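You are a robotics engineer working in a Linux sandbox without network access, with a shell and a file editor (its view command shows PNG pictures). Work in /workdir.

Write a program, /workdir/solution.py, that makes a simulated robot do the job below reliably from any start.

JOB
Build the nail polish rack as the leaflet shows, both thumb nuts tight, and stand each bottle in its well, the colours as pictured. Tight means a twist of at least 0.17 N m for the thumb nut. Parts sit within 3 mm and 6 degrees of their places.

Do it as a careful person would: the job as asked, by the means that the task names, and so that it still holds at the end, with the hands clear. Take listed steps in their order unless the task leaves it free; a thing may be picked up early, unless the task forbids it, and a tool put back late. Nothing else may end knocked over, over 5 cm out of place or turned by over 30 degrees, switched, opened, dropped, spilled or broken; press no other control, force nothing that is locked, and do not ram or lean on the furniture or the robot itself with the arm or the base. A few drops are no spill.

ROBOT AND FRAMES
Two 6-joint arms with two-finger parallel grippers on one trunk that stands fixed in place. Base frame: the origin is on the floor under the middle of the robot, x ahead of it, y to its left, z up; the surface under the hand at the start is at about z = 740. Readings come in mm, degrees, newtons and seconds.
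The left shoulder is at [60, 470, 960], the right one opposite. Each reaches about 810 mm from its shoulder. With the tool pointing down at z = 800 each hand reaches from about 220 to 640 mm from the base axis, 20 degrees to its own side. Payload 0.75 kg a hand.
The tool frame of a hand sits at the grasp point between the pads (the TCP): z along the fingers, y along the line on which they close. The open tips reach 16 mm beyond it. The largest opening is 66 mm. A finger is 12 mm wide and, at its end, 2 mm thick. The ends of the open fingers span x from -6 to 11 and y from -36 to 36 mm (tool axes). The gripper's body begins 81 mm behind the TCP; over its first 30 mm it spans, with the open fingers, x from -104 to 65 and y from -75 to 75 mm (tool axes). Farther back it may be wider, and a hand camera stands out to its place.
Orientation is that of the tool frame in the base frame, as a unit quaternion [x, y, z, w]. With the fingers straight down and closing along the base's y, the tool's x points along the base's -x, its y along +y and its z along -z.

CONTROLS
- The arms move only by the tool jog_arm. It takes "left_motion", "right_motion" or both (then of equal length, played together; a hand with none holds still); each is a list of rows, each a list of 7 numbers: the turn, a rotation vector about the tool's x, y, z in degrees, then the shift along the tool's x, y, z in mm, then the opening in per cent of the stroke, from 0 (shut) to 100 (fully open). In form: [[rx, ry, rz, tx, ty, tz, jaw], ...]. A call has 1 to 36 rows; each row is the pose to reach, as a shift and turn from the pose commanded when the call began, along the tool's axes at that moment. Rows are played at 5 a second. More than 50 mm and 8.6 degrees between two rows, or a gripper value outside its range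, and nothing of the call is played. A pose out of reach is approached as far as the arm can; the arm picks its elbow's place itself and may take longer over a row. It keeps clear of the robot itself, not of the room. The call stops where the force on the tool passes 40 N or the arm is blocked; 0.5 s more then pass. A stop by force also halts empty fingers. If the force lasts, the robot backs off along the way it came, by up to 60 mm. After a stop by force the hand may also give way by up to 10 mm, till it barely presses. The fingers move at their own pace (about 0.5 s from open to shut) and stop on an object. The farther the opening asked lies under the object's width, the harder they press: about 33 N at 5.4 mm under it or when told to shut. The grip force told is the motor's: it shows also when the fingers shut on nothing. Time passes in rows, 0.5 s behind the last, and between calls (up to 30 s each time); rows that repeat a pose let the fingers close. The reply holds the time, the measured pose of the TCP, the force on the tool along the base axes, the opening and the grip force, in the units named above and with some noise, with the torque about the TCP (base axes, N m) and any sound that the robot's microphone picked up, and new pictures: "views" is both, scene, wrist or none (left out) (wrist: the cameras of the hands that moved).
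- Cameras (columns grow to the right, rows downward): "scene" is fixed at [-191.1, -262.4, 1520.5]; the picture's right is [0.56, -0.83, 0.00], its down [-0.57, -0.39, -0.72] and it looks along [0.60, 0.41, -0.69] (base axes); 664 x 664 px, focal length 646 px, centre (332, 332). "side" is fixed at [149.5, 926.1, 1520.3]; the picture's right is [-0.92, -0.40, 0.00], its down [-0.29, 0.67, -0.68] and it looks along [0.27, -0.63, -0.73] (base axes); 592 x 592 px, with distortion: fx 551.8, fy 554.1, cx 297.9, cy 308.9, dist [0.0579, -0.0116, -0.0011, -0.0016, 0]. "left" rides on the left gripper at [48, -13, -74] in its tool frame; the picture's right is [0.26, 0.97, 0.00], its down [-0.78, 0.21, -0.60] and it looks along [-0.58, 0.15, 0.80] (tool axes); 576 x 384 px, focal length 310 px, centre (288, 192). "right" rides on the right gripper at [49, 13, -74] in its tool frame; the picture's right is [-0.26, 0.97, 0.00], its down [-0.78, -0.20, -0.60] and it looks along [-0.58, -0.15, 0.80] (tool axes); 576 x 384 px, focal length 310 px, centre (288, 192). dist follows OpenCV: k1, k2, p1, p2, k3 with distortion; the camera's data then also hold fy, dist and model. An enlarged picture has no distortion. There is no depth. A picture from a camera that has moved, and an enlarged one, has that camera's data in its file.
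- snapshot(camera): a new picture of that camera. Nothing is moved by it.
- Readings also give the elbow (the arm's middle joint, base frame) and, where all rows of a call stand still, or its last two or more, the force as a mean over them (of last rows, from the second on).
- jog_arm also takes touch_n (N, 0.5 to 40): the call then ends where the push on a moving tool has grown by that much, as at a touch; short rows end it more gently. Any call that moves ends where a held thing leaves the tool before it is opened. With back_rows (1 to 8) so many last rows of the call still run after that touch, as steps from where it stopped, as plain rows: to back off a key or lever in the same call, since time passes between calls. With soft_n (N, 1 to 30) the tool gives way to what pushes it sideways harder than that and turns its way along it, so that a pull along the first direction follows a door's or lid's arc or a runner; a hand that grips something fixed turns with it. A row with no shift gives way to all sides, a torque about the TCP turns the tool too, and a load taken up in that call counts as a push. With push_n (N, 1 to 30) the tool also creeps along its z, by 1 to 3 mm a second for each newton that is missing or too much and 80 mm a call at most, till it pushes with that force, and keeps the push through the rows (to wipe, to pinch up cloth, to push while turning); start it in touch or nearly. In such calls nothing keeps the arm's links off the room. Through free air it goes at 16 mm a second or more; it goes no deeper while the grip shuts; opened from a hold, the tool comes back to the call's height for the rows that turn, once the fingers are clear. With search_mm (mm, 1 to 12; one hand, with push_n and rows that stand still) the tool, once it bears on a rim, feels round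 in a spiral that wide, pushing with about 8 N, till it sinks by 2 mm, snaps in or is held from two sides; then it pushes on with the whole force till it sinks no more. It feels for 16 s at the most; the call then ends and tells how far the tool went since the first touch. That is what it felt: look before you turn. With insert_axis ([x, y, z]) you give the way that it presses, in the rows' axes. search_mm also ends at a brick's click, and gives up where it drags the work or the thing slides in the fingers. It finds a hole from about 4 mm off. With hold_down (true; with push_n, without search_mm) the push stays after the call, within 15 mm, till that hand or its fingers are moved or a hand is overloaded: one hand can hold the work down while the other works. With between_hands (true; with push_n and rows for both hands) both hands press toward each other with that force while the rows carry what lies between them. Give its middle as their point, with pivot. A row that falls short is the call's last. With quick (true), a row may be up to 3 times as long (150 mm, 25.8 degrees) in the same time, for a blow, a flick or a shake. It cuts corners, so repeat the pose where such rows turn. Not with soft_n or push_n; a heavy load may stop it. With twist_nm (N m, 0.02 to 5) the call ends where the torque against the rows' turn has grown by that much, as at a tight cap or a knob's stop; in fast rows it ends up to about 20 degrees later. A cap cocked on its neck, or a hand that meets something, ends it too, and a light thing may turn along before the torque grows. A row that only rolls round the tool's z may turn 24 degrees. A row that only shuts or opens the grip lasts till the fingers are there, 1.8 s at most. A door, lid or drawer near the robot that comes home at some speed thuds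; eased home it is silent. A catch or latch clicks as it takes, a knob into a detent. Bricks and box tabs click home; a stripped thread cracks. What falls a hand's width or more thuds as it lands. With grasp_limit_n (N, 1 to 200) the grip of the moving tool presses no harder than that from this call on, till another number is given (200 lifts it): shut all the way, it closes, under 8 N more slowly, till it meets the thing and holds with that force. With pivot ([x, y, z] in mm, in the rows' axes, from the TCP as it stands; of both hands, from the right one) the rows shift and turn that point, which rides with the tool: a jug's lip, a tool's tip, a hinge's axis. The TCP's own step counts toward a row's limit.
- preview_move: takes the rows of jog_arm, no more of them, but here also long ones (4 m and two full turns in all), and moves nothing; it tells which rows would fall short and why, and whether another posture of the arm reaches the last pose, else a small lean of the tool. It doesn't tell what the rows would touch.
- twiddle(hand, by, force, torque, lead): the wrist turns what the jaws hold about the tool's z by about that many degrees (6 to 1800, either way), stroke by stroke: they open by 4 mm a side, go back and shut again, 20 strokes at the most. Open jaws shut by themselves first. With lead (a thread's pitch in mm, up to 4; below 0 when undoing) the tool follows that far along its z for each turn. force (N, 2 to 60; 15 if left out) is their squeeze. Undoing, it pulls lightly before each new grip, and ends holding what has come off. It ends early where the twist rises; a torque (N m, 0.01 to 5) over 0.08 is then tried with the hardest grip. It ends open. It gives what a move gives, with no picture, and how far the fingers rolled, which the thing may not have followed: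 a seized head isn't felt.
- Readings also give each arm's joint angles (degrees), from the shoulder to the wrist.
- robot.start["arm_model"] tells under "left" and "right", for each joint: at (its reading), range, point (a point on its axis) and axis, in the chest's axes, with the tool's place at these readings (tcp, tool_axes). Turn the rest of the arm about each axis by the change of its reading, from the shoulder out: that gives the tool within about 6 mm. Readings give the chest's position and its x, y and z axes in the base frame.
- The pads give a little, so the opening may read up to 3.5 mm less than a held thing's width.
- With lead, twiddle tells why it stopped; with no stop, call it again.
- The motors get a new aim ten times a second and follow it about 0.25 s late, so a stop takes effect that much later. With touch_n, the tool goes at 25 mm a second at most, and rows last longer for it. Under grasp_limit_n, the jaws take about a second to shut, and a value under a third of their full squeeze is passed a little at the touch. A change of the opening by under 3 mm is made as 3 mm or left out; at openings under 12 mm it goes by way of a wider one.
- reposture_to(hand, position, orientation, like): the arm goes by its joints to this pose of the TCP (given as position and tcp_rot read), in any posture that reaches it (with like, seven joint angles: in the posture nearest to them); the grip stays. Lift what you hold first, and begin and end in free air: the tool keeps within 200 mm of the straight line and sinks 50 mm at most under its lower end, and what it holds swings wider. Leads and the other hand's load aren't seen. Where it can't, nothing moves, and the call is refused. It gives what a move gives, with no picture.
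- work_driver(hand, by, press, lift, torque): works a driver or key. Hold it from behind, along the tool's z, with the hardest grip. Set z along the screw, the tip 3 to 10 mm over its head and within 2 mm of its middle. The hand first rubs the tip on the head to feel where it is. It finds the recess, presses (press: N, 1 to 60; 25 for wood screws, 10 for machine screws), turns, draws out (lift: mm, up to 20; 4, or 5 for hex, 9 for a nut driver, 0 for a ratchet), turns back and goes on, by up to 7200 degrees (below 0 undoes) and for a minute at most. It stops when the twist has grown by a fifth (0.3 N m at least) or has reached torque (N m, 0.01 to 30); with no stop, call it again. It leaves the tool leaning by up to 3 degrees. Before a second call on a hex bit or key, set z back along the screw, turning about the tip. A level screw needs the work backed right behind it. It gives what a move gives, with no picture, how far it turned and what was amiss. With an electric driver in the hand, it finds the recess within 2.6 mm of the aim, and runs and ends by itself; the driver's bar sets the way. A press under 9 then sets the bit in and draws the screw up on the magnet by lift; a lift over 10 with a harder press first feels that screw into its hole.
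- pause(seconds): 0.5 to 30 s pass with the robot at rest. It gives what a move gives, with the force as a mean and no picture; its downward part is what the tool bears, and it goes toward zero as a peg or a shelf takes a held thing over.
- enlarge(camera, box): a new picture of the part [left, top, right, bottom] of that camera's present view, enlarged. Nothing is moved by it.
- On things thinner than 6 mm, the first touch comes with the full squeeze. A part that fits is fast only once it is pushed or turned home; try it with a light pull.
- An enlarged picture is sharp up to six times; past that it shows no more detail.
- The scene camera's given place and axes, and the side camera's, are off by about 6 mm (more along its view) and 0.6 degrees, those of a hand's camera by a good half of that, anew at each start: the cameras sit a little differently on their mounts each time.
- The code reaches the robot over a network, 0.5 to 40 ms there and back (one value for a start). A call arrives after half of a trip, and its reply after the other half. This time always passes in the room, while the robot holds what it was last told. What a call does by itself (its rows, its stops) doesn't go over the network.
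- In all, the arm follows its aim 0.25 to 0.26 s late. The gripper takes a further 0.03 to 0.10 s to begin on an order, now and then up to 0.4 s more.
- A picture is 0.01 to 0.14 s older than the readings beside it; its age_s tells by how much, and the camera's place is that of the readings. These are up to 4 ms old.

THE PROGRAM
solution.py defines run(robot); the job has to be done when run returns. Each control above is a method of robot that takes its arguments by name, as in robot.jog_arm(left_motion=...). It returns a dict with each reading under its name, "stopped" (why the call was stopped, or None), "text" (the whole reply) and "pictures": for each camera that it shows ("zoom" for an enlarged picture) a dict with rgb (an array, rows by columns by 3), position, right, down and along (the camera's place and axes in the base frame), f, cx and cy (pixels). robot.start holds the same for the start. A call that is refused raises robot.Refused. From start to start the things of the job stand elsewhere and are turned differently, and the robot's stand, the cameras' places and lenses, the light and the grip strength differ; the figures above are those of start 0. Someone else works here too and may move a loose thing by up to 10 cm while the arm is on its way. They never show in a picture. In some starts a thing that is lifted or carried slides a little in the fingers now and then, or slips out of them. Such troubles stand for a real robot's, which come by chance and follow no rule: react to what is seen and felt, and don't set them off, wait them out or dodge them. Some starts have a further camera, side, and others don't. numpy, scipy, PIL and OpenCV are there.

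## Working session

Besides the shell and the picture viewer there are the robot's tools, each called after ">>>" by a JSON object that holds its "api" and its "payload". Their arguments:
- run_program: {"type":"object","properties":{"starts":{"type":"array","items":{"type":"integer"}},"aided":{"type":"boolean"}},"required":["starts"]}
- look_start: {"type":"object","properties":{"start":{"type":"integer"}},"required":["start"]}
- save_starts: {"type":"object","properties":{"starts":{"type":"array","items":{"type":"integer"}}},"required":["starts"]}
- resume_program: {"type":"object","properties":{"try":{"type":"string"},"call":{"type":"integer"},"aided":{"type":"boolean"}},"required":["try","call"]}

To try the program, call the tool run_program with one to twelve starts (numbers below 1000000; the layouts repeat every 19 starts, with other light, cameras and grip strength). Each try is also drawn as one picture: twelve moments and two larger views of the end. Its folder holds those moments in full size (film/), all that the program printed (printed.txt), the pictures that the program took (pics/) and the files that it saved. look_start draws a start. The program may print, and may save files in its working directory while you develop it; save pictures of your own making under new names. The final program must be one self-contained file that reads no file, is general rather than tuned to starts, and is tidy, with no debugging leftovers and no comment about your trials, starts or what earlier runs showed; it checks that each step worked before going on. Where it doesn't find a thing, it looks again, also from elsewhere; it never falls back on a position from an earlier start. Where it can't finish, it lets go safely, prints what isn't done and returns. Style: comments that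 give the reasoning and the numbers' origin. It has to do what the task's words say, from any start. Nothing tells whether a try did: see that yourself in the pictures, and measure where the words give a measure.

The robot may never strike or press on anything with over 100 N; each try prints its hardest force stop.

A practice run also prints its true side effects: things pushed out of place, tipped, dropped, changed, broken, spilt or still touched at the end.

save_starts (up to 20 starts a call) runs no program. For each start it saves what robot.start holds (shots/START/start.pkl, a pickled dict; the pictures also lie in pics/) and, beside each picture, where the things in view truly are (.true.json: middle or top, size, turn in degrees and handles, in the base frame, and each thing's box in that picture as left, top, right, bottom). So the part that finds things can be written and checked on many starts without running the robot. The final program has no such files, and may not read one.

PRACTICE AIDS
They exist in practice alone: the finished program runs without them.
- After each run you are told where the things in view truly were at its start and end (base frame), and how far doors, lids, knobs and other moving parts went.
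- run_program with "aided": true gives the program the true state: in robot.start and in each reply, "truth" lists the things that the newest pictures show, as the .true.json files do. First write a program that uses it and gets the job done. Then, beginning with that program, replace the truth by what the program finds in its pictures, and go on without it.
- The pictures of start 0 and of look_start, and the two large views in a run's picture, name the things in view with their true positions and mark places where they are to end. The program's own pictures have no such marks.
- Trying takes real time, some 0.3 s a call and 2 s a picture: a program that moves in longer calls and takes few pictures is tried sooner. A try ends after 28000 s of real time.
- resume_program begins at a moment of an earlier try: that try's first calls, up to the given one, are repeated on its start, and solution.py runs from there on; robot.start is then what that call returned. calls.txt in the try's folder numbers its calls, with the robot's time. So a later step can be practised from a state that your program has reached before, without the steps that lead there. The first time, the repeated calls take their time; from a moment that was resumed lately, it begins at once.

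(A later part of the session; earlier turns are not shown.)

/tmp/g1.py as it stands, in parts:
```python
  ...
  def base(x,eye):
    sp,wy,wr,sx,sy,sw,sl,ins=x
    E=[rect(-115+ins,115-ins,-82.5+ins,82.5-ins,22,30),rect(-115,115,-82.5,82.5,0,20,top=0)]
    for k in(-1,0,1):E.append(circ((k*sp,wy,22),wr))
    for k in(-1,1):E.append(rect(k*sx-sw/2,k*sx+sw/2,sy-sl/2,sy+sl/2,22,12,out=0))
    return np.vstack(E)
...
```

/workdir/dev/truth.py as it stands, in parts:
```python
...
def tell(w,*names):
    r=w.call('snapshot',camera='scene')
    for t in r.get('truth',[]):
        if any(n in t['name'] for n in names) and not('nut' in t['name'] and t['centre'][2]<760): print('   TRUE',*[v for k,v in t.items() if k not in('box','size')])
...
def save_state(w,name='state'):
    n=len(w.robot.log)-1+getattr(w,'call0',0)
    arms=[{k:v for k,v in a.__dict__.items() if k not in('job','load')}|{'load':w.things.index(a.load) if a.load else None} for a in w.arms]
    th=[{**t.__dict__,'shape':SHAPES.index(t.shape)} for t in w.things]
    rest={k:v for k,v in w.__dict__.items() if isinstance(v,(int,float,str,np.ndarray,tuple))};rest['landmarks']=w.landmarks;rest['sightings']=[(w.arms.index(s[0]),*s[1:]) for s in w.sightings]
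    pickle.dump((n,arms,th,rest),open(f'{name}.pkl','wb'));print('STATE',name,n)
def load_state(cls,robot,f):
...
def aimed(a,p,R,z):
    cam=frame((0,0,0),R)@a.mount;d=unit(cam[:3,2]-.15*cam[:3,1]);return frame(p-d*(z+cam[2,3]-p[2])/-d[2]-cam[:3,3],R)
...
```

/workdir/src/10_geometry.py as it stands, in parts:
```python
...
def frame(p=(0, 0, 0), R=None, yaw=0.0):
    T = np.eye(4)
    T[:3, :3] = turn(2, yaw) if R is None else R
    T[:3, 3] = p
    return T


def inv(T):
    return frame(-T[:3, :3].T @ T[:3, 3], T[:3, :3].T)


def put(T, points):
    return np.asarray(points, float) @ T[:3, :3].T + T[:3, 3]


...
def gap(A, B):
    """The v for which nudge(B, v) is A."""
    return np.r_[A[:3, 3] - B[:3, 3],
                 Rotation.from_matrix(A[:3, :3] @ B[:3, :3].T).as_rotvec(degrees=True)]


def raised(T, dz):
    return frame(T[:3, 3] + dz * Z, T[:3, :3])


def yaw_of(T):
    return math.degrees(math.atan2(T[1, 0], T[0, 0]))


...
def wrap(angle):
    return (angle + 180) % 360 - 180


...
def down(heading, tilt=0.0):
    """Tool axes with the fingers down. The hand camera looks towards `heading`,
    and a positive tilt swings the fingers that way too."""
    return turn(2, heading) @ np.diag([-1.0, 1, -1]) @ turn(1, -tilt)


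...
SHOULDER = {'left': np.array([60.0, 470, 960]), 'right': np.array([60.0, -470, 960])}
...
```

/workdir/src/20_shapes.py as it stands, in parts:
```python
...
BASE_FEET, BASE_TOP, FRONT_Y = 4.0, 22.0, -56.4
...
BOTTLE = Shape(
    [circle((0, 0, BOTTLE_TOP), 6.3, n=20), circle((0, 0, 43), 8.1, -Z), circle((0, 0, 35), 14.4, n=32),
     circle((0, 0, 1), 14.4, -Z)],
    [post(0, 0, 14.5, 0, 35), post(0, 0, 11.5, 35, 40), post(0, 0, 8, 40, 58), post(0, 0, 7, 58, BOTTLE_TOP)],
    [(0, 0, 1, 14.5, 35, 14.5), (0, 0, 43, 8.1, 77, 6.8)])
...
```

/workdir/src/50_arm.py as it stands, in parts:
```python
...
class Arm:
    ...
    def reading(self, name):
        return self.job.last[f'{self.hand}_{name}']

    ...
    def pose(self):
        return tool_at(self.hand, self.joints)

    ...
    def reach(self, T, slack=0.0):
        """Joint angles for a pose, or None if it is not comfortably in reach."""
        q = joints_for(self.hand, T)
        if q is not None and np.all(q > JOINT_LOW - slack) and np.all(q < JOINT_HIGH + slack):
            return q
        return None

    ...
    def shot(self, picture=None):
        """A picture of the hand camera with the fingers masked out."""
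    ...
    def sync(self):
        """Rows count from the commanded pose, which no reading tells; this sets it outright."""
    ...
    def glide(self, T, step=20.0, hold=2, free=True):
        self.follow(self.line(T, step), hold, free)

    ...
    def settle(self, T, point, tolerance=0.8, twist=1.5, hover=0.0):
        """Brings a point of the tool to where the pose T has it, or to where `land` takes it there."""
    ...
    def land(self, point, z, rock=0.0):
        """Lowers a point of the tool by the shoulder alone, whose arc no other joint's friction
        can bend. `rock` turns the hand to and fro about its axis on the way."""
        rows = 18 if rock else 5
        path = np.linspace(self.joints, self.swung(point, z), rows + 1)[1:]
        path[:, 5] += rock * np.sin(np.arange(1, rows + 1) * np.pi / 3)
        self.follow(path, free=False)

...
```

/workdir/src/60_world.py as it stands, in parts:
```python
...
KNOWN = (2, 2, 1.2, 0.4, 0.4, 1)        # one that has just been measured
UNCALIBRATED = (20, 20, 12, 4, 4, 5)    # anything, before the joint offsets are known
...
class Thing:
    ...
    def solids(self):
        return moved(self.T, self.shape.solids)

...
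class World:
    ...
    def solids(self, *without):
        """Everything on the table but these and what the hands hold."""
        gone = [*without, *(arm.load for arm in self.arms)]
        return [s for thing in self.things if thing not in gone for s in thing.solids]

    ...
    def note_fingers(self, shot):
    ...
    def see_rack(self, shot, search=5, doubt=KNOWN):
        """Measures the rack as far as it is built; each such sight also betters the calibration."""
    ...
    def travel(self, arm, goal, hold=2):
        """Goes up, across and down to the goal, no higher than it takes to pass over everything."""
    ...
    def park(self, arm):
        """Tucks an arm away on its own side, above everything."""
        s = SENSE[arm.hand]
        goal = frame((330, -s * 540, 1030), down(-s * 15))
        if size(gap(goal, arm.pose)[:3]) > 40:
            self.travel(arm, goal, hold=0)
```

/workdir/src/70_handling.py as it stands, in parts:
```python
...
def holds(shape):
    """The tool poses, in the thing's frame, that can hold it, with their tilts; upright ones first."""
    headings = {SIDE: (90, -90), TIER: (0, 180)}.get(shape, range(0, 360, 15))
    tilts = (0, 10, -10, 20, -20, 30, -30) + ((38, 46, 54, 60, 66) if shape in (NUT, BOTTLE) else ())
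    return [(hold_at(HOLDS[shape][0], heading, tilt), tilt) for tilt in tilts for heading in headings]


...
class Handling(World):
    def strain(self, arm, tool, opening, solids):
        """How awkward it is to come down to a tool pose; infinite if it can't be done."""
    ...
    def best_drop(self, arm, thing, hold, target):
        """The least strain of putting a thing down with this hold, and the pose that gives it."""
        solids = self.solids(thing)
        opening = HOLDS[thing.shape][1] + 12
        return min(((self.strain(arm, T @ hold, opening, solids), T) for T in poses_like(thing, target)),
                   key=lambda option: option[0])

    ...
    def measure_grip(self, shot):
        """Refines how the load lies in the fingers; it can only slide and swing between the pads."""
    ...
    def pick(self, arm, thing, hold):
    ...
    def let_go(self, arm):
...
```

```bash
cd /workdir; cat src/60_world.py src/70_handling.py
```

```text
# --------------------------------------------------------- what lies where

# Standard deviations of a pose before a picture refines it (mm, then degrees).
LOOSE = (8, 8, 0.4, 0.2, 0.2, 5)        # a thing lying on the table
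KNOWN = (2, 2, 1.2, 0.4, 0.4, 1)        # one that has just been measured
UNCALIBRATED = (20, 20, 12, 4, 4, 5)    # anything, before the joint offsets are known
# The robot's own stand and the two arms' feet, generously.
ROBOT = [block(-300, 175, -420, 420, 600, 830)] + [post(60, y, 115, 600, 900) for y in (-470, 470)]


class Thing:
    def __init__(self, name, shape, T):
        self.name, self.shape, self.T = name, shape, T
        self.seat = None  # its pose in the base's frame, once it is built in

    @property
    def solids(self):
        return moved(self.T, self.shape.solids)

    @property
    def is_round(self):
        return self.shape in (NUT, BOTTLE)


def outline_balls(shape):
    """Small balls along the edges of a shape's solids, in its own frame."""
    points = []
    for T, half, is_round in shape.solids:
        if is_round:
            ring = circle((0, 0, 0), half[0], n=8)[:, :3]
        else:
            ring = rectangle(-half[0], half[0], -half[1], half[1], 0, step=14)[:, :3]
        points += [put(T, ring + s * half[2] * Z) for s in (-1, 0, 1)]
    return np.c_[np.vstack(points), np.ones(sum(map(len, points)))]


class World:
    """The things, the pictures that keep track of them, and the arms' calibration."""

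    def __init__(self, robot):
        self.robot, self.last = robot, robot.start
        self.arms = [Arm(self, hand) for hand in HANDS]
        self.left, self.right = self.arms
        self.things = []
        self.base = None
        self.sightings = []
        self.landmarks = []
        self.touched = True  # the rack may have shifted since it was last seen

    def call(self, name, **arguments):
        try:
            reply = getattr(self.robot, name)(**arguments)
        except self.robot.Refused as refusal:
            raise Trouble(f'{name} was refused: {refusal}') from refusal
        if 'left_position' in reply:
            self.last = reply
        return reply

    def solids(self, *without):
        """Everything on the table but these and what the hands hold."""
        gone = [*without, *(arm.load for arm in self.arms)]
        return [s for thing in self.things if thing not in gone for s in thing.solids]

    def in_the_way(self, shot, *without):
        """The solids that may hide something in this picture."""
        held = [s for arm in self.arms if arm.load and arm.load not in without
                for s in moved(arm.pose @ arm.grip, arm.load.shape.solids)]
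        return self.solids(*without) + held

    # ---- calibration

    def note(self, shot, landmark, found):
        """Keeps a fit of a landmark (None: the hand's own fingers) for the calibration."""
        # Beyond the picture's own doubt, the arm's model is good to 0.2 mm and 0.08 degrees.
        doubt = np.linalg.inv(found.info + 1e-3 * np.eye(6)) + np.diag([0.2] * 3 + [0.08] * 3) ** 2
        self.sightings.append((shot.arm, shot.joints, landmark, inv(shot.T) @ found.T, np.linalg.inv(doubt)))

    def note_fingers(self, shot):
        free, shot.free = shot.free, np.ones_like(shot.free)
        shape, doubt = finger_shape(shot.opening), (3, 3, 3, 0.4, 0.4, 0.4)
        found = fit(shot, shape, shot.tool, doubt, search=9)
        found = fit(shot, shape, shot.tool, doubt, start=found.T)
        shot.free = free
        if found.good(0.75, 60):
            self.note(shot, None, found)

    def calibrate(self):
        """Finds the joint offsets, camera mounts and landmark poses that explain all sightings."""
        n = 24 + 3 * len(self.landmarks)
        # The offsets reach some degrees at the wrist; the mounts' doubt is given with the task.
        doubt = np.r_[np.tile([1.5, 1, 1, 3, 3, 3, 3, 3, 3, 0.35, 0.35, 0.35], 2), np.full(n - 24, 50)]
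        for outlier in (100, 20, 8, 5, 5):  # in standard deviations
            x = [np.r_[arm.offsets, gap(arm.mount, arm.given_mount)] for arm in self.arms]
            info, pull = np.diag(1 / doubt ** 2), -np.r_[x[0], x[1], np.zeros(n - 24)] / doubt ** 2
            for arm, q, landmark, seen, weight in self.sightings:
                tool, k = tool_at(arm.hand, q + arm.offsets), 12 * self.arms.index(arm)
                camera, J = tool @ arm.mount, np.zeros((6, n))
                T = camera @ seen
                J[:, k + 6:k + 12] = np.kron(np.eye(2), tool[:3, :3])
                J[:3, k + 9:k + 12] = np.radians(np.cross(tool[:3, :3].T, T[:3, 3] - camera[:3, 3])).T
                if landmark is not None:
                    J[:, k:k + 6] = jacobian(arm.hand, q + arm.offsets, T[:3, 3])
                    J[[0, 1, 5], 24 + 3 * landmark + np.arange(3)] = -1
                miss = gap(T, tool if landmark is None else self.landmarks[landmark])
                weight = weight / (1 + miss @ weight @ miss / outlier ** 2)
                info += J.T @ weight @ J
                pull -= J.T @ weight @ miss
            step = np.linalg.solve(info, pull)
            for arm, v in zip(self.arms, step[:24].reshape(2, 12)):
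                arm.offsets, arm.mount = arm.offsets + v[:6], nudge(arm.mount, v[6:])
            self.landmarks = [nudge(T, [a, b, 0, 0, 0, c]) for T, (a, b, c) in zip(self.landmarks, step[24:].reshape(-1, 3))]

    @property
    def built(self):
        return [thing for thing in self.things if thing.seat is not None]

    def see_rack(self, shot, search=5, doubt=KNOWN):
        """Measures the rack as far as it is built; each such sight also betters the calibration."""
        parts = [thing for thing in self.built if not thing.is_round]
        shape = joined([(BASE, np.eye(4))] + [(part.shape, part.seat) for part in parts])
        others = self.in_the_way(shot, self.base, *parts)
        found = fit(shot, shape, self.base.T, doubt, others, search)
        self.debug(shot, shape, found, others, self.base.T)
        if not found.good(0.65, 40):
            return False
        if self.touched:
            self.landmarks.append(upright(found.T, TABLE))
            self.touched = False
        self.note(shot, len(self.landmarks) - 1, found)
        self.calibrate()
        self.base.T = self.landmarks[-1]
        for thing in self.built:
            thing.T = self.base.T @ thing.seat
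        return True

    # ---- planning moves

    def room(self, arm, q, opening, solids, grip=None):
        """The least clearance of the arm, and of its load held with `grip`, from the solids."""
        balls = arm.balls(q, opening)
        if grip is not None:
            load = outline_balls(arm.load.shape)
            balls = np.vstack([balls, np.c_[put(tool_at(arm.hand, q) @ grip, load[:, :3]), load[:, 3]]])
        lo, hi = balls[:, :3].min(0) - 90, balls[:, :3].max(0) + 90
        near = [s for s in solids + ROBOT if size(s[0][:3, 3] - np.clip(s[0][:3, 3], lo, hi)) < size(s[1])]
        return (clearance(balls[:, :3], near) - balls[:, 3]).min()

    def lifted(self, arm, T, z):
        """T raised to the height z, and drawn towards the shoulder as far as the reach needs."""
        inward = unit(np.r_[SHOULDER[arm.hand][:2] - T[:2, 3], 0])
        for shift in (0, 10, 20, 35, 50, 70, 100, -20, -50):
            pose = frame(np.r_[T[:2, 3], max(z, T[2, 3])] + shift * inward, T[:3, :3])
            if arm.reach(pose, slack=3) is not None:
                return pose
        return None

    def travel(self, arm, goal, hold=2):
        """Goes up, across and down to the goal, no higher than it takes to pass over everything."""
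        start, solids, best = arm.pose, self.solids(), None
        opening = arm.opening if arm.load else max(arm.opening, arm.jaw)
        for z in np.arange(max(start[2, 3], goal[2, 3]), 1120, 25):
            a, b = self.lifted(arm, start, z), self.lifted(arm, goal, z)
            if a is None or b is None:
                continue
            qa, qb = joints_for(arm.hand, a), joints_for(arm.hand, b)
            speed = 30 if arm.load else 42  # mm a row
            length = sum(size(tool_at(arm.hand, p)[:3, 3] - tool_at(arm.hand, q)[:3, 3])
                         for p, q in itertools.pairwise(np.linspace(qa, qb, 5)))
            rows = math.ceil(max(length / speed, size(gap(a, b)[3:]) / 8, np.abs(qb - qa).max() / 9, 1))
            across = np.linspace(qa, qb, rows + 1)
            room = min(self.room(arm, q, opening, solids, arm.grip) for q in across)
            if best is None or room > best[0] + 2:
                best = room, a, b, across
            # The joints lag unevenly, which bends a fast move by up to some 15 mm.
            if room > (22 if rows > 2 else 8):
                break
        if best is None or best[0] < 4:
            raise Trouble('there is no free way')
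        _, a, b, across = best
        path = []
        if size(gap(a, start)[:3]) > 1:
            path += arm.line(a, 25) + [across[0]]
        path += list(across[1:])
        if size(gap(goal, b)[:3]) > 1:
            path += [across[-1]] + arm.line(goal, 25, b)
        arm.follow(path, hold)

    def park(self, arm):
        """Tucks an arm away on its own side, above everything."""
        s = SENSE[arm.hand]
        goal = frame((330, -s * 540, 1030), down(-s * 15))
        if size(gap(goal, arm.pose)[:3]) > 40:
            self.travel(arm, goal, hold=0)


# ------------------------------------------------- picking up and putting down

PAD = np.array([0.0, 0, 7])  # between the pads and on the wrist's axis, in the tool frame
# For each shape: the point between the pads, the width there, and the opening to come with.
# Bottles are taken by the cap, which leaves room beside their neighbours in the rack.
HOLDS = {BOTTLE: ((0, 0, 62), 14.5, 40), NUT: ((0, 0, 12.5), 25, 48),
         SIDE: ((0, 18, 66), 12, 36), TIER: ((0, 0, 12.5), 44, FULL_OPENING)}


def hold_at(point, heading, tilt):
    return frame(point, down(heading, tilt)) @ frame(-PAD)


def holds(shape):
    """The tool poses, in the thing's frame, that can hold it, with their tilts; upright ones first."""
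    headings = {SIDE: (90, -90), TIER: (0, 180)}.get(shape, range(0, 360, 15))
    tilts = (0, 10, -10, 20, -20, 30, -30) + ((38, 46, 54, 60, 66) if shape in (NUT, BOTTLE) else ())
    return [(hold_at(HOLDS[shape][0], heading, tilt), tilt) for tilt in tilts for heading in headings]


def poses_like(thing, T):
    """The poses that are as good as T by the thing's symmetry."""
    turns = range(0, 360, 15) if thing.is_round else (0, 180) if thing.shape is TIER else (0,)
    return [T @ frame(yaw=angle) for angle in turns]


class Handling(World):
    def strain(self, arm, tool, opening, solids):
        """How awkward it is to come down to a tool pose; infinite if it can't be done."""
        q, above = arm.reach(tool), arm.reach(raised(tool, 35), slack=2)
        if q is None or above is None:
            return math.inf
        balls = arm.balls(q, opening)
        if (balls[:, 2] - balls[:, 3] - 0.3 * balls[:, 3]).min() < TABLE:
            return math.inf
        room = min(self.room(arm, q, opening, solids), self.room(arm, above, opening, solids))
        if room < 2.5:
            return math.inf
        return 3 * max(0, 12 - room) + abs(q[5]) / 15 + abs(q[3]) / 10 + max(0, 42 - q[2]) / 2

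    def best_drop(self, arm, thing, hold, target):
        """The least strain of putting a thing down with this hold, and the pose that gives it."""
        solids = self.solids(thing)
        opening = HOLDS[thing.shape][1] + 12
        return min(((self.strain(arm, T @ hold, opening, solids), T) for T in poses_like(thing, target)),
                   key=lambda option: option[0])

    def best_hold(self, arm, thing, target, most_tilt=90):
        """The cost and the hold for taking a thing from where it is to the target."""
        best, drops, solids = (math.inf, None), {}, self.solids(thing)
        for hold, tilt in holds(thing.shape):
            if abs(tilt) > min(most_tilt, best[0]):
                break
            cost = abs(tilt) + self.strain(arm, thing.T @ hold, HOLDS[thing.shape][2], solids)
            if cost < best[0] and target is not None:
                key = tilt if thing.is_round else hold.tobytes()
                if key not in drops:
                    drops[key] = self.best_drop(arm, thing, hold, target)[0]
                cost += drops[key]
            if cost < best[0]:
                best = cost, hold
        return best

    def measure(self, shot, thing, search=10):
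        """Refines the pose of a thing that stands loose; False if it isn't there."""
        others = self.in_the_way(shot, thing)
        found = fit(shot, thing.shape, thing.T, LOOSE, others, search)
        self.debug(shot, thing.shape, found, others, thing.T)
        if not found.good(0.55, 20):
            return False
        thing.T = frame(found.T[:3, 3], yaw=yaw_of(thing.T if thing.is_round else found.T))
        return True

    def measure_grip(self, shot):
        """Refines how the load lies in the fingers; it can only slide and swing between the pads."""
        arm = shot.arm
        view, shape = shot.seen_from(shot.tool), arm.load.shape
        found = fit(view, shape, arm.grip, (3, 1, 1.5, 0.8, 3, 0.8), search=4)
        self.debug(view, shape, found, (), arm.grip)
        if found.good(0.5, 15):
            arm.grip = found.T

    def pick(self, arm, thing, hold):
        _, width, arm.jaw = HOLDS[thing.shape]
        top = max(T[2, 3] + half[2] for T, half, _ in thing.solids)
        clear = top + 26 - (thing.T @ hold)[2, 3]  # the fingertips 10 mm over the thing
        self.travel(arm, self.lifted(arm, thing.T @ hold, (thing.T @ hold)[2, 3] + clear + 12), hold=3)
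        if not self.measure(arm.shot(), thing):
            raise Trouble(f'the {thing.name} is not where it was')
        tool = thing.T @ hold
        arm.glide(raised(tool, 12), 12)
        arm.glide(tool, 6)
        arm.settle(tool, PAD, 1.2, 1.0)
        arm.set_jaw(0)
        print('opening', arm.opening, gap(tool, arm.pose))
        if not width - 4 < arm.opening < width + 2.5:
            arm.set_jaw(HOLDS[thing.shape][2])
            raise Trouble(f'the fingers have missed the {thing.name}')
        arm.load, arm.grip = thing, inv(arm.pose) @ thing.T
        arm.grip[1, 3] -= put(arm.grip, HOLDS[thing.shape][0])[1]  # the pads have centred it
        arm.glide(raised(arm.pose, 25), 8, free=False)

    def let_go(self, arm):
        thing = arm.load
        arm.relax()
        thing.T = arm.pose @ arm.grip
        arm.set_jaw(min(FULL_OPENING, HOLDS[thing.shape][1] + 14))
        arm.load = arm.grip = None
        top = max(T[2, 3] + half[2] for T, half, _ in thing.solids)
        arm.glide(self.lifted(arm, arm.pose, top + 34), 12, free=False)

    def debug(self, shot, shape, found, others, prior):
        if getattr(self,'verbose',0) or not found.good(.8,40): print('   fit', _n[0] + 1, round(found.share, 2), found.count, gap(found.T, prior))
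        dbg(shot, [(shape, found.T, others)])
```

```bash
cd /workdir; cat dev/b.sh dev/rec.py dev/truth.py dev/lib.py dev/lay.py
```

```text
#!/bin/bash
cd /workdir; cat src/*.py dev/rec.py "$@" > solution.py; python3 -m py_compile solution.py

# ---- dev harness
import pickle,time,traceback
class Rec:
    def __init__(s,robot): s.r=robot;s.start=robot.start;s.Refused=robot.Refused;s.log=[];s.add('start',{},robot.start)
    def add(s,n,a,r):
        d={k:v for k,v in r.items() if k!='pictures'};d['pics']={c:{k:v for k,v in p.items() if k!='rgb'} for c,p in r.get('pictures',{}).items()};s.log.append((n,a,d,None))
    def __getattr__(s,n):
        def f(**a):
            r=getattr(s.r,n)(**a);s.add(n,a,r);return r
        return f
def run(robot):
    np.set_printoptions(suppress=True,linewidth=200,precision=2)
    r=Rec(robot);t=time.time()
    try: main(r)
    except Exception: print(traceback.format_exc()[-1500:])
    finally: pickle.dump(r.log,open('log.pkl','wb'));print('real',round(time.time()-t),'sim',r.log[-1][2].get('time'),'calls',len(r.log))

def truth_things(w,truth):
    sh={'rack base':BASE,'stepped rack side':SIDE,'rack tier':TIER,'thumb nut':NUT}
    out=[]
    for t in truth:
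        s=sh.get(t['name'],BOTTLE if 'polish' in t['name'] else None)
        if s is None: continue
        out.append(Thing(t['name'].replace(' nail polish',' bottle'),s,frame((*t['centre'][:2],t['foot_top_z'][0]),yaw=t['yaw'])))
    return out
def truth_init(w):
    w.things=truth_things(w,w.robot.start['truth'])
    w.base=[t for t in w.things if t.shape is BASE][0]
    s=[t for t in w.things if t.shape is SIDE]
    w.things.append(Thing('holder',HOLDER,frame((*((s[0].T+s[1].T)/2)[:2,3],740),s[0].T[:3,:3])))
def tell(w,*names):
    r=w.call('snapshot',camera='scene')
    for t in r.get('truth',[]):
        if any(n in t['name'] for n in names) and not('nut' in t['name'] and t['centre'][2]<760): print('   TRUE',*[v for k,v in t.items() if k not in('box','size')])
def calib(w,arm):
    w.landmarks.append(w.base.T);k=len(w.landmarks)-1;n=0
    b=w.base.T[:3,3];az=math.degrees(math.atan2(*(b-SHOULDER[arm.hand])[1::-1]))
    for turn_,tilt,dist in((0,0,260),(50,0,190),(-50,0,190),(0,25,200),(15,-10,150)):
        R=down(az+turn_,tilt);look=R@[-.3,0,.95];T=w.lifted(arm,frame(b-look*dist,R),900)
        if T is None: continue
        w.travel(arm,T,hold=3);s=arm.shot();w.note_fingers(s)
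        f=max((fit(s,BASE,w.landmarks[k],UNCALIBRATED,w.solids(w.base),start=fit(s,BASE,w.landmarks[k],UNCALIBRATED,w.solids(w.base),search=45 if n==0 else 15,start=nudge(w.landmarks[k],[0,0,0,0,0,dy])).T) for dy in((-5,0,5) if n==0 else (0,))),key=lambda f:f.count)
        print('cal',arm.hand,round(f.share,2),f.count,gap(f.T,w.landmarks[k]))
        if f.good(.7,80): w.note(s,k,f);w.calibrate();n+=1
    w.base.T=w.landmarks[k];print(arm.offsets,gap(arm.mount,arm.given_mount),w.base.T[:2,3],yaw_of(w.base.T))
_n=[0]
def dbg(shot,items,z=1.5):
    im=((shot.rgb/255.)**.75*255).astype(np.uint8);im=cv2.resize(im,None,fx=z,fy=z,interpolation=cv2.INTER_CUBIC)
    for it in items:
        E=shot.visible(*it)
        if len(E)==0: continue
        uv,n,o,s=shot.find_edges(E,2)
        for p,ok in zip(uv,(abs(o)<1)&(s>3.5)):
            cv2.circle(im,tuple(int(a) for a in np.round(((p+.5)*z-.5)*8)),7,(0,255,0) if ok else (255,0,0),-1,cv2.LINE_AA,3)
    _n[0]+=1;cv2.imwrite(f'd{_n[0]:03d}.jpg',im[...,::-1])
SHAPES=[BASE,SIDE,TIER,NUT,BOTTLE,HOLDER]
def save_state(w,name='state'):
    n=len(w.robot.log)-1+getattr(w,'call0',0)
    arms=[{k:v for k,v in a.__dict__.items() if k not in('job','load')}|{'load':w.things.index(a.load) if a.load else None} for a in w.arms]
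    th=[{**t.__dict__,'shape':SHAPES.index(t.shape)} for t in w.things]
    rest={k:v for k,v in w.__dict__.items() if isinstance(v,(int,float,str,np.ndarray,tuple))};rest['landmarks']=w.landmarks;rest['sightings']=[(w.arms.index(s[0]),*s[1:]) for s in w.sightings]
    pickle.dump((n,arms,th,rest),open(f'{name}.pkl','wb'));print('STATE',name,n)
def load_state(cls,robot,f):
    n,arms,th,rest=pickle.load(open('/workdir/runs/'+f,'rb'))
    robot.start=robot.pause(seconds=.5);robot.start['pictures']={h:dict(position=(0,0,0),right=X,down=Y,along=Z) for h in HANDS}
    w=cls(robot);w.__dict__.update(rest);w.call0=n;w.things=[]
    for d in th: t=Thing(d['name'],None,None);t.__dict__.update(d);t.shape=SHAPES[d['shape']];w.things.append(t)
    w.base=[t for t in w.things if t.shape is BASE][0]
    for a,d in zip(w.arms,arms): a.__dict__.update({k:v for k,v in d.items() if k!='trim'});a.load=None if d['load'] is None else w.things[d['load']]
    w.sightings=[(w.arms[s[0]],*s[1:]) for s in w.sightings]
    return w

def aimed(a,p,R,z):
    cam=frame((0,0,0),R)@a.mount;d=unit(cam[:3,2]-.15*cam[:3,1]);return frame(p-d*(z+cam[2,3]-p[2])/-d[2]-cam[:3,3],R)
def orbit(w,a,p,z,views,rack=True):
    az=math.degrees(math.atan2(*(p-SHOULDER[a.hand])[1::-1]))
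    for hd,tilt in views:
        T=aimed(a,p,down(az+hd,tilt),z)
        if a.reach(T) is None: print('skip');continue
        w.travel(a,T,hold=3);s=a.shot()
        if rack: w.note_fingers(s);w.see_rack(s)
import glob,pickle,json,sys,os
from PIL import Image
for f in sorted(glob.glob('/workdir/src/*.py')): exec(compile(open(f).read(),f,'exec'))
np.set_printoptions(suppress=True,linewidth=220,precision=2)
def rd(run): return pickle.load(open(f'/workdir/runs/{run}/log.pkl','rb'))
def readT(d,h): return frame(d[h+'_position'],Rotation.from_quat(d[h+'_tcp_rot']).as_matrix())
def camT(c):
    u,_,vt=np.linalg.svd(np.array([c['right'],c['down'],c['along']]).T);return frame(c['position'],u@vt)
def pic(f):
    j=json.load(open(f[:-4]+'.json'));j['rgb']=np.array(Image.open(f).convert('RGB'));return j
def draw(shot,items,z=1.5,gamma=.75,mask=True):
    im=((shot.rgb/255.)**gamma*255).astype(np.uint8)
    if mask: im[...,2][shot.free==0]=110
    im=cv2.resize(im,None,fx=z,fy=z,interpolation=cv2.INTER_CUBIC)
    for it in items:
        E=shot.visible(*it)
        if len(E)==0: continue
        uv,n,o,s=shot.find_edges(E,2)
        for p,ok in zip(uv,(abs(o)<1)&(s>3.5)):
            cv2.circle(im,tuple(int(a) for a in np.round(((p+.5)*z-.5)*8)),7,(0,255,0) if ok else (255,0,0),-1,cv2.LINE_AA,3)
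    return im
def mont(ims,cols=2,out='/tmp/m.png'):
    w=max(i.shape[1] for i in ims);h=max(i.shape[0] for i in ims);W=np.zeros((h*((len(ims)+cols-1)//cols),w*cols,3),np.uint8)
    for k,i in enumerate(ims): W[k//cols*h:k//cols*h+i.shape[0],k%cols*w:k%cols*w+i.shape[1]]=i
    Image.fromarray(W).save(out)
def shots_of(run,state,cam='left'):
    n,arms,th,rest=pickle.load(open('/workdir/runs/'+state,'rb'));A=arms[HANDS.index(cam)]
    log=rd(run);files=sorted(glob.glob(f'/workdir/runs/{run}/pics/*_{cam}.png'));out=[]
    ent=[];last=None
    for nme,a,d,_ in log:
        if cam+'_position' in d: last=d
        if nme=='snapshot' and a['camera']==cam: ent.append(last)
    for f,d in zip(files[-len(ent):],ent):
        arm=Arm.__new__(Arm);arm.hand=cam;arm.offsets=A['offsets'];arm.mount=A['mount'];arm.job=type('J',(),{'last':d})
        s=arm.shot(pic(f));s.file=f;out.append(s)
    return out,th
import json,glob,numpy as np,cv2
def truth(s):
    out=[]
    for k in (s%19,s%19+19):
      for f in glob.glob(f'/workdir/shots/{k}/pics/*.true.json'):
        for t in json.load(open(f))['things']:
            if not any(o['name']==t['name'] and np.hypot(*(np.array(o['centre'])-t['centre'])[:2])<5 for o in out): out.append(t)
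    return out
COL={'red':(220,0,0),'pink':(255,130,180),'white':(200,200,200),'orange':(255,130,0),'yellow':(230,220,0),'green':(0,160,0),'blue':(0,0,255),'purple':(130,0,200),'black':(0,0,0)}
if __name__=='__main__':
  S=.3;ims=[]
  for s in range(19):
    im=np.full((int(620*S),int(1300*S),3),255,np.uint8)
    P=lambda x,y:(int((720-y)*S),int((760-x)*S))
    for y in(470,-470):
        cv2.circle(im,P(60,y),int(572*S),(150,150,255),1);cv2.circle(im,P(60,y),int(660*S),(220,220,220),1)
    T=truth(s)
    for t in T:
        c=np.array(t['centre'][:2]);a=np.radians(t['yaw']);R=np.array([[np.cos(a),-np.sin(a)],[np.sin(a),np.cos(a)]])
        n=t['name']
        if 'polish' in n: cv2.circle(im,P(*c),int(15*S)+1,COL[n.split()[0]],-1)
        elif 'nut' in n: cv2.circle(im,P(*c),int(12*S)+1,(120,100,0),2)
        else:
            w,h=t['size'][:2];cv2.polylines(im,[np.array([P(*(c+R@[i*w/2,j*h/2])) for i,j in((1,1),(1,-1),(-1,-1),(-1,1))])],True,(150,90,20),1)
            if 'base' in n:
                for x in(-95,95): cv2.circle(im,P(*(c+R@[x,45.5])),2,(255,0,0),-1)
                for x in(-50,0,50): cv2.circle(im,P(*(c+R@[x,-57])),4,(150,90,20),1)
    cv2.putText(im,f'{s} n={len(T)}',(3,14),0,.45,(0,0,0));im[-1]=0;im[:,-1]=0;ims.append(im)
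  ims.append(ims[0]*0+255)
  cv2.imwrite('/tmp/m.png',np.vstack([np.hstack(ims[i*4:i*4+4]) for i in range(5)])[...,::-1])
```

```bash
cd /workdir; cat dev/e5.py dev/e6.py dev/e12.py dev/e13.py; ls runs
```

```text
def main(robot):
    w=World(robot);truth_init(w);print([t.name for t in w.things])
    for a in w.arms: a.sync()
    w.park(w.right);a=w.left;calib(w,a)
    pickle.dump((a.offsets,a.mount,a.aim,a.trim,w.base.T),open('state.pkl','wb'));print('CALLS',len(robot.log)-1)
    # settle statistics
    for p in([330,200,930],[340,20,900],[380,130,900]):
        T=frame(p,down(-30));w.travel(a,T)
        for k in range(2):
            T=nudge(T,[2,-2,-12,0,0,0]);n=len(robot.log);a.glide(T,10);e0=put(T,[0,0,70])-put(a.pose,[0,0,70]);m=a.settle(T,np.array([0,0,70]));print(e0,round(m,2),len(robot.log)-n,gap(T,a.pose),a.trim)
    # drag test
    B=w.base.T;x=min((-108.2,108.2),key=lambda x:size(put(B,(x,0,0))-SHOULDER['left']));best=[]
    for y in(0,21):
      for hd in(90,-90):
        for tilt in(0,10,20,30,40,-10,-20,-30):
            G=frame((x,y,22),down(hd,tilt))@frame((-2.5,0,-7));q=a.reach(B@G)
            if q is not None: best.append((abs(tilt)+abs(q[5])/20,G))
    G=min(best,key=lambda b:b[0])[1];a.jaw=25
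    w.travel(a,raised(B@G,50));s=a.shot();f=fit(s,BASE,B,KNOWN,w.solids(w.base),search=6);print(f.share,gap(f.T,B));B=f.T
    a.glide(raised(B@G,14),12);print(a.settle(raised(B@G,14),np.array([2,0,16])));a.glide(B@G,8);print('at',gap(B@G,a.pose))
    a.set_jaw(0);print('opening',a.opening,gap(B@G,a.pose));a.shot()
    T0=a.pose
    for k in range(1,7):
        T=nudge(T0,[-10*k,5*k,0,0,0,0]);a.glide(T,6,free=False);print(k,gap(T,a.pose),a.reading('contact_force'),a.reading('ft_torque'),a.opening)
    a.relax();a.set_jaw(25);a.glide(raised(a.pose,60));s=a.shot();f=fit(s,BASE,a.pose@frame()@inv(raised(G,60)),LOOSE,w.solids(w.base),search=15);print(f.share,gap(f.T,B));tell(w,'base')
def rack(w): return joined([(BASE,np.eye(4))]+[(t.shape,t.seat) for t in w.things if t.seat is not None and not t.is_round])
def look(w,a):
    s=a.shot();built=[t for t in w.things if t.seat is not None and not t.is_round]
    if a.load: w.measure_grip(s)
    o=w.in_the_way(s,w.base,*built);f=fit(s,rack(w),w.base.T,KNOWN,o,search=4);w.debug(s,rack(w),f,o,w.base.T)
    if f.good(): w.base.T=f.T
    for t in w.things:
        if t.seat is not None: t.T=w.base.T@t.seat
    return s
def main(robot):
    w=Handling(robot);truth_init(w)
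    for a in w.arms: a.sync()
    w.park(w.right);a=w.left;calib(w,a)
    sides=[t for t in w.things if t.shape is SIDE]
    for side,x,hd in zip(sides,(95,-95),(90,-90)):
        seat=frame((x,SLOT_Y,SLOT_FLOOR));hold=hold_at(HOLDS[SIDE][0],hd,0)
        print(w.strain(a,side.T@hold,36,w.solids(side)),w.best_drop(a,side,hold,w.base.T@seat)[0])
        w.pick(a,side,hold)
        w.travel(a,raised(w.base.T@seat@inv(a.grip),36),hold=3);look(w,a)
        S=w.base.T@seat;sx,sy=np.sign(put(inv(S),SHOULDER['left'])[:2]);c=np.array([6*sx,48*sy,0])
        def at(ix,iy,h,al,be):
            R=turn(0,-sy*al)@turn(1,sx*be)
            return S@frame((sx*(6.4-ix),sy*(48.4-iy),BASE_TOP-SLOT_FLOOR+h),R)@frame(-c)@inv(a.grip)
        a.glide(at(2.2,3,5,4,6),8);print('settle',a.settle(at(2.2,3,5,4,6),put(a.grip,c),.9,1.5,.5));look(w,a);S=w.base.T@seat
        for P in((2.2,3,-3.5,4,6),(-1.2,-1.2,-5,4,6),(-.3,-1.2,-6,4,0),(0,-.8,-8,0,0),(.4,.4,-20,0,0)):
            a.glide(at(*P),3,hold=1,free=False);print(P,gap(a.pose,at(*P)),put(inv(S)@a.pose@a.grip,c)-c,a.reading('contact_force'))
        print('seat',gap(a.pose@a.grip,S));w.let_go(a);side.seat=seat;look(w,a);tell(w,'side','base')
    pickle.dump((a.offsets,a.mount,a.aim,a.trim,[(t.name,t.T,t.seat) for t in w.things]),open('state.pkl','wb'));print('CALLS',len(robot.log)-1)
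STUD=Shape([circle((0,0,STUD_TOP),2.25,n=12)],[post(0,0,3,STEP_HIGH,STUD_TOP-.8)],[(0,0,STEP_HIGH+TIER_TOP+1,3,STUD_TOP-1,3)])
def main(robot):
    w=load_state(Handling,robot,'014_start0/s.pkl');a=w.left
    def ends(): return [round(float(put(inv(w.base.T@seat)@a.pose@a.grip,(x,0,0))[2]),1) for x in(-95,95)]
    def rep(n): print(n,gap(inv(w.base.T)@a.pose@a.grip,seat),ends(),a.reading('contact_force'),a.opening,round(w.last['time']))
    at=lambda h,e=(0,0):raised(w.base.T@frame((*e,0))@seat@inv(a.grip),h)
    tiers=[t for t in w.things if t.shape is TIER]
    for tier,y,z,rise in zip(tiers,(-PIN_Y,PIN_Y),(STEP_LOW,STEP_HIGH),(15.5,28.5)):
        seat=frame((0,SLOT_Y+y,SLOT_FLOOR+z))
        if not a.load: w.pick(a,tier,w.best_hold(a,tier,w.base.T@seat)[1])
        seat=inv(w.base.T)@w.best_drop(a,tier,inv(a.grip),w.base.T@seat)[1]
        for k in range(4):
            w.travel(a,at(rise+25,(0,-8*(y<0))),hold=3);s=a.shot();w.measure_grip(s);w.see_rack(s);P=a.grip[:3,3]
            a.glide(at(rise+4),6);a.settle(at(rise),P,.5,.2,4);rep('hover');w.touched=True
            a.land(P,put(at(rise-6.5),P)[2],1.2);w.measure_grip(a.shot());rep('land')
            if max(ends())<rise-2.5: break
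            a.glide(raised(a.pose,rise+8-min(ends())),4,free=False)
        a.glide(at(-5),4,free=False);rep('home')
        w.let_go(a);tier.seat=seat;w.see_rack(a.shot())
    tell(w,'tier');save_state(w,'s0');w.verbose=1
    nut=[t for t in w.things if t.shape is NUT][0]
    seat=frame((-95,SLOT_Y+PIN_Y,SLOT_FLOOR+STEP_HIGH+TIER_TOP));cost,hold=w.best_hold(a,nut,w.base.T@seat,0)
    w.pick(a,nut,hold)
    seat=inv(w.base.T)@w.best_drop(a,nut,inv(a.grip),w.base.T@seat)[1]
    w.travel(a,at(11+30),hold=3);s=a.shot();w.measure_grip(s);w.see_rack(s);print(a.grip[:3,3]);P=a.grip[:3,3]
    T=raised(w.base.T@seat,-STEP_HIGH-TIER_TOP);f=fit(s,STUD,T,(1.5,1.5,.3,.1,.1,.1),w.in_the_way(s,*w.built));w.debug(s,STUD,f,(),T);save_state(w,'s')
    a.glide(at(11+4),6);a.settle(at(11),P,.4,3,4);rep('hover')
    a.land(P,put(at(11-6),P)[2]);rep('land');tell(w,'nut');w.measure_grip(a.shot());save_state(w,'s2')
    for k in range(4):
        r=w.call('twiddle',hand='left',by=360 if k==0 else 1800,force=15,torque=.25,lead=1.0);print(r['stopped'],r['fingers rolled'],r['strokes']);rep('tw');tell(w,'nut','base')
def main(robot):
    w=load_state(Handling,robot,'020_start0/s2.pkl');a=w.left
    S=w.base.T@frame((-95,SLOT_Y+PIN_Y,SLOT_FLOOR+STEP_HIGH+TIER_TOP));S=nudge(S,[-.5,.4,0,0,0,0])
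    def rep(n):
        r=w.call('snapshot',camera='scene') if n!='re' else {};t=[(t['yaw'],t['foot_top_z'][0],t['tilt']) for t in r.get('truth',[]) if 'nut' in t['name'] and t['centre'][2]>800 or 'base' in t['name']]
        print(n,(put(a.pose,[0,0,16])-S[:3,3]).round(1),a.joints[5].round(),a.reading('ft_torque')[2],a.opening,round(w.last['time']),t,w.last.get('sound',''))
    def again(q6):
        a.set_jaw(34);a.roll(q6-a.joints[5],23);T=frame(S[:3,3]+(0,0,16+4),down(yaw_of(a.pose)+180));a.sync();a.settle(T,PAD,.8,5);rep('re');a.set_jaw(0)
    print(a.roll(-150,12));rep('first');a.load=a.grip=None
    for k in range(9):
        again(150);r=a.roll(-300,18,twist_nm=.08);rep('stroke')
        if r: print(r);break
    again(40)
    for k in range(14):
        a.roll(-5,2.5);rep('creep')
    print(w.last['text'].split('chest axes')[1][50:])
    a.set_jaw(34);a.glide(raised(a.pose,35),8,free=False);a.shot()
002_start1
002_start16
002_start8
003_start16
004_start16
005_start16
007_start16
007_start5
008_start5
009_start5
009_start8
010_start9
011_start0
012_start0
013_start0
014_start0
015_start0
016_start0
017_start0
018_start0
019_start0
020_start0
021_start0
022_start0
```

View /workdir/start0/pics/000_scene.png

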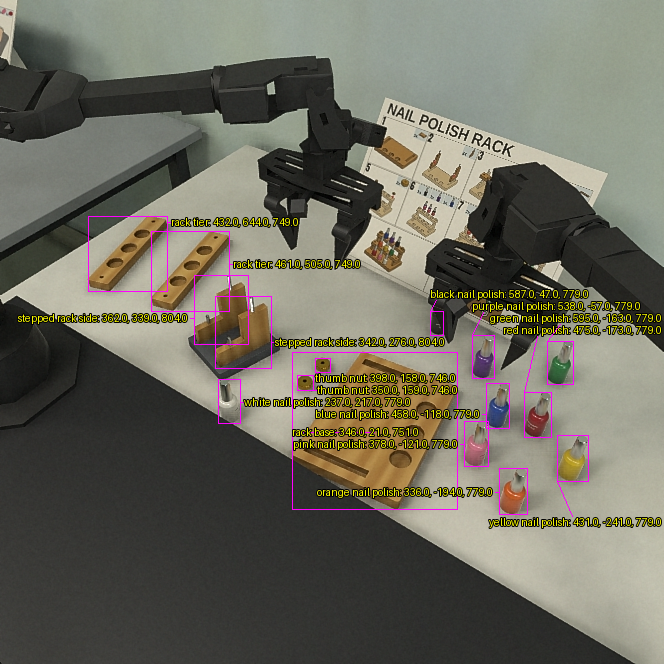

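```bash
cd /workdir; python3 dev/lay.py; cat shots/0/pics/000_scene.true.json | head -c 1500; ls shots/0 shots/0/pics; cat dev/mont.py
```

```text
{"time_s": 0.0, "things": [{"name": "rack base", "centre": [346.0, 21.0, 751.0], "size": [230.0, 165.0, 22.0], "yaw": 7.0, "tilt": 0, "foot_top_z": [740.0, 762.0], "box": [292, 352, 457, 509]}, {"name": "stepped rack side", "centre": [362.0, 339.0, 804.0], "size": [12.0, 96.0, 117.0], "yaw": -107.0, "tilt": 0, "foot_top_z": [746.0, 863.0], "box": [194, 275, 248, 344]}, {"name": "rack tier", "centre": [432.0, 644.0, 749.0], "size": [220.0, 44.0, 18.0], "yaw": 16.0, "tilt": 0, "foot_top_z": [740.0, 758.0], "box": [88, 216, 167, 291]}, {"name": "stepped rack side", "centre": [342.0, 276.0, 804.0], "size": [12.0, 96.0, 117.0], "yaw": -107.0, "tilt": 0, "foot_top_z": [746.0, 863.0], "box": [215, 296, 271, 368]}, {"name": "rack tier", "centre": [461.0, 505.0, 749.0], "size": [220.0, 44.0, 18.0], "yaw": -166.0, "tilt": 0, "foot_top_z": [740.0, 758.0], "box": [151, 231, 229, 311]}, {"name": "red nail polish", "centre": [475.0, -173.0, 779.0], "size": [29.0, 29.0, 78.0], "yaw": -106.0, "tilt": 0, "foot_top_z": [740.0, 818.0], "box": [524, 392, 551, 437]}, {"name": "pink nail polish", "centre": [378.0, -121.0, 779.0], "size": [29.0, 29.0, 78.0], "yaw": 0.0, "tilt": 0, "foot_top_z": [740.0, 818.0], "box": [464, 421, 488, 466]}, {"name": "white nail polish", "centre": [237.0, 217.0, 779.0], "size": [29.0, 29.0, 78.0], "yaw": 38.0, "tilt": 0, "foot_top_z": [740.0, 818.0], "box": [218, 379, 240, 423]}, {"name": "orange nail polish", "centre": [336.0, -194.0, 779.0], "size": [29.0, 29.0, 78shots/0:
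pics
start.pkl

shots/0/pics:
000_left.json
000_left.png
000_left.true.json
000_right.json
000_right.png
000_right.true.json
000_scene.json
000_scene.png
000_scene.true.json
000_side.json
000_side.png
000_side.true.json
import sys
from PIL import Image, ImageDraw
def mont(files,out,cols=2,scale=1.0):
    ims=[Image.open(f).convert('RGB') if isinstance(f,str) else Image.fromarray(f) for f in files]
    ims=[i.resize((int(i.width*scale),int(i.height*scale)),Image.LANCZOS) for i in ims]
    w=max(i.width for i in ims);h=max(i.height for i in ims)
    W=Image.new('RGB',(w*cols,h*((len(ims)+cols-1)//cols)))
    for k,i in enumerate(ims):
        if isinstance(files[k],str): ImageDraw.Draw(i).text((3,3),files[k].split('/')[-1],fill=(255,255,0))
        W.paste(i,(k%cols*w,k//cols*h))
    W.save(out)
if __name__=='__main__': mont(sys.argv[4:],sys.argv[1],int(sys.argv[2]),float(sys.argv[3]))
```

View /tmp/m.png

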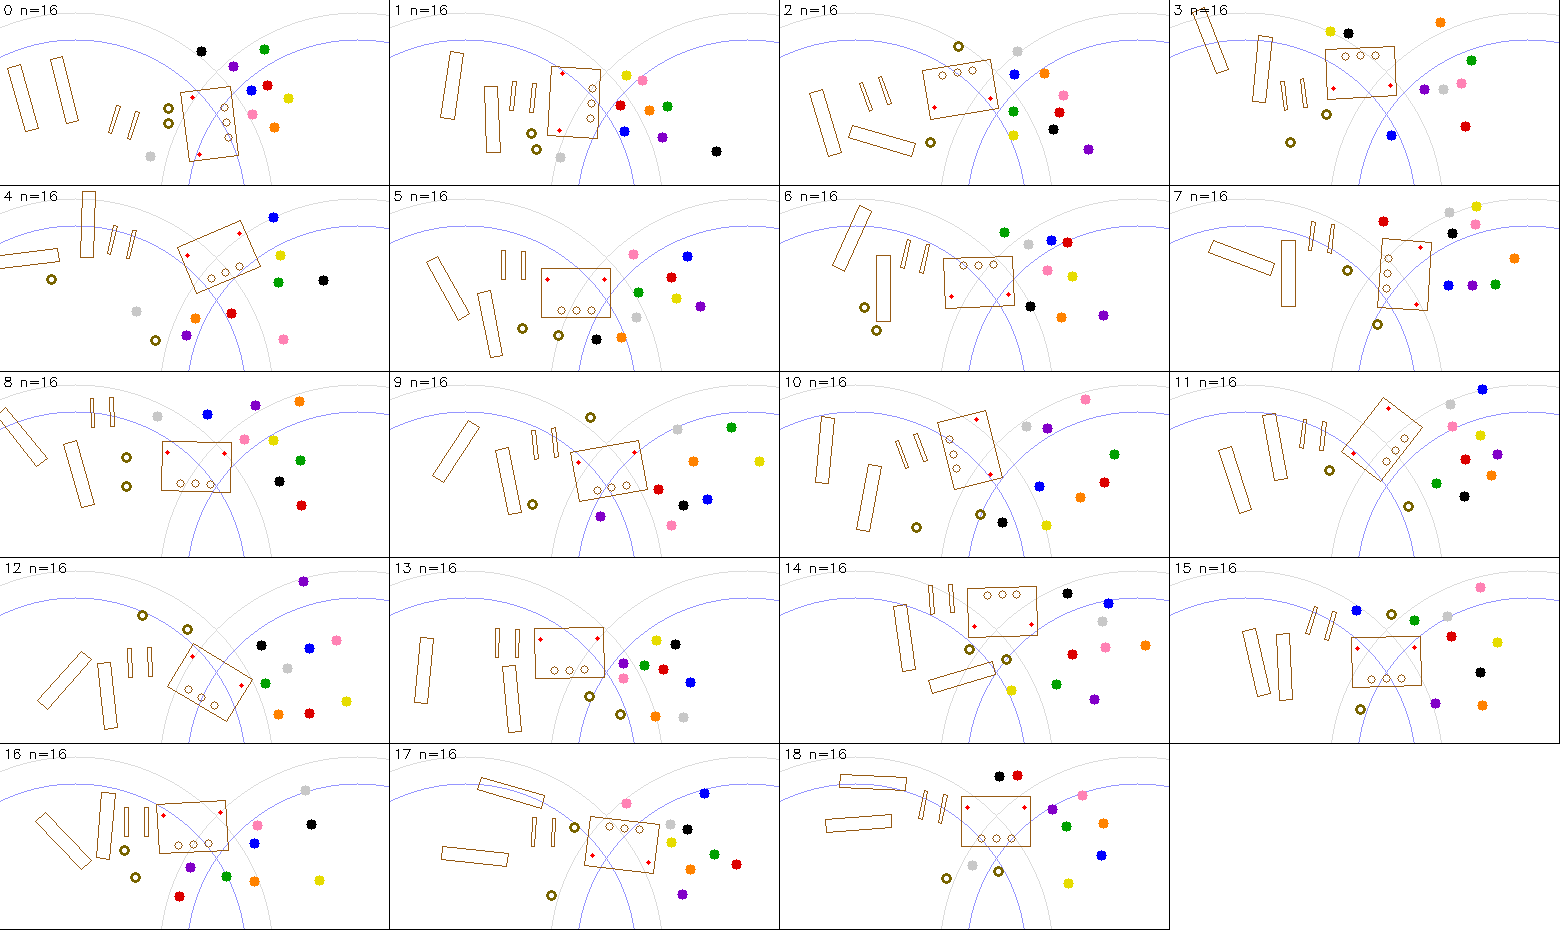

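```bash
cd /workdir; cat > dev/e14.py <<'EOF'
def main(robot):
    w=load_state(Handling,robot,'020_start0/s0.pkl');w.verbose=1
    w.park(w.left);a=w.right;a.sync()
    p=w.base.T[:3,3]+(0,0,50)
    for k,(hd,tilt,z) in enumerate(((0,0,1000),(45,0,960),(-45,0,960),(0,20,940),(15,-10,950),(0,0,930))):
        az=math.degrees(math.atan2(*(p-SHOULDER[a.hand])[1::-1]));T=aimed(a,p,down(az+hd,tilt),z)
        if a.reach(T) is None: print('skip');continue
        w.travel(a,T,hold=3);s=a.shot();w.note_fingers(s);w.see_rack(s,45 if k==0 else 12,UNCALIBRATED if k<3 else KNOWN)
    print(a.offsets,w.base.T[:2,3]);save_state(w,'s');w.verbose=0
    for name,seat,tilt in (('blue',(-50,45.5,116.2),0),('purple',(0,45.5,116.2),20),('orange',(-50,-2.5,70.2),30),('pink',(0,FRONT_Y,22),0)):
        b=[t for t in w.things if name in t.name][0];seat=frame(seat)
        c=[(w.strain(a,b.T@h,40,w.solids(b)),h) for h,t in holds(BOTTLE) if t>=tilt and t<=tilt+10 and w.best_drop(a,b,h,w.base.T@seat)[0]<1e3 and abs(wrap(yaw_of(b.T@h)+180-40))<30 ] if 0 else None
        best=None
        for h,t in holds(BOTTLE):
            if t<tilt or (best and t>best[2]): continue
            s=w.strain(a,b.T@h,40,w.solids(b))
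            if s<1e3 and (best is None or s<best[0]) and w.best_drop(a,b,h,w.base.T@seat)[0]<1e3: best=(s,h,t)
        print(name,'tilt',best[2]);w.pick(a,b,best[1])
        seat=inv(w.base.T)@w.best_drop(a,b,inv(a.grip),w.base.T@seat)[1]
        at=lambda h:raised(w.base.T@seat@inv(a.grip),h)
        def rep(n): print(n,gap(inv(w.base.T)@a.pose@a.grip,seat),a.reading('contact_force'),a.opening,round(w.last['time']))
        w.travel(a,at(25),hold=3);s=a.shot();w.measure_grip(s);w.see_rack(s);P=a.grip[:3,3];tell(w,name)
        a.glide(at(4),6);a.settle(at(0),P,.4,5,4);rep('hover');w.touched=True
        a.land(P,put(at(-7),P)[2]);rep('land');tell(w,name)
        a.glide(at(-16),4,free=False);rep('home');w.measure_grip(a.shot())
        w.let_go(a);b.seat=seat;w.see_rack(a.shot());tell(w,name)
    save_state(w,'s2')
EOF
dev/b.sh dev/e14.py
```

```text
(no output)
```

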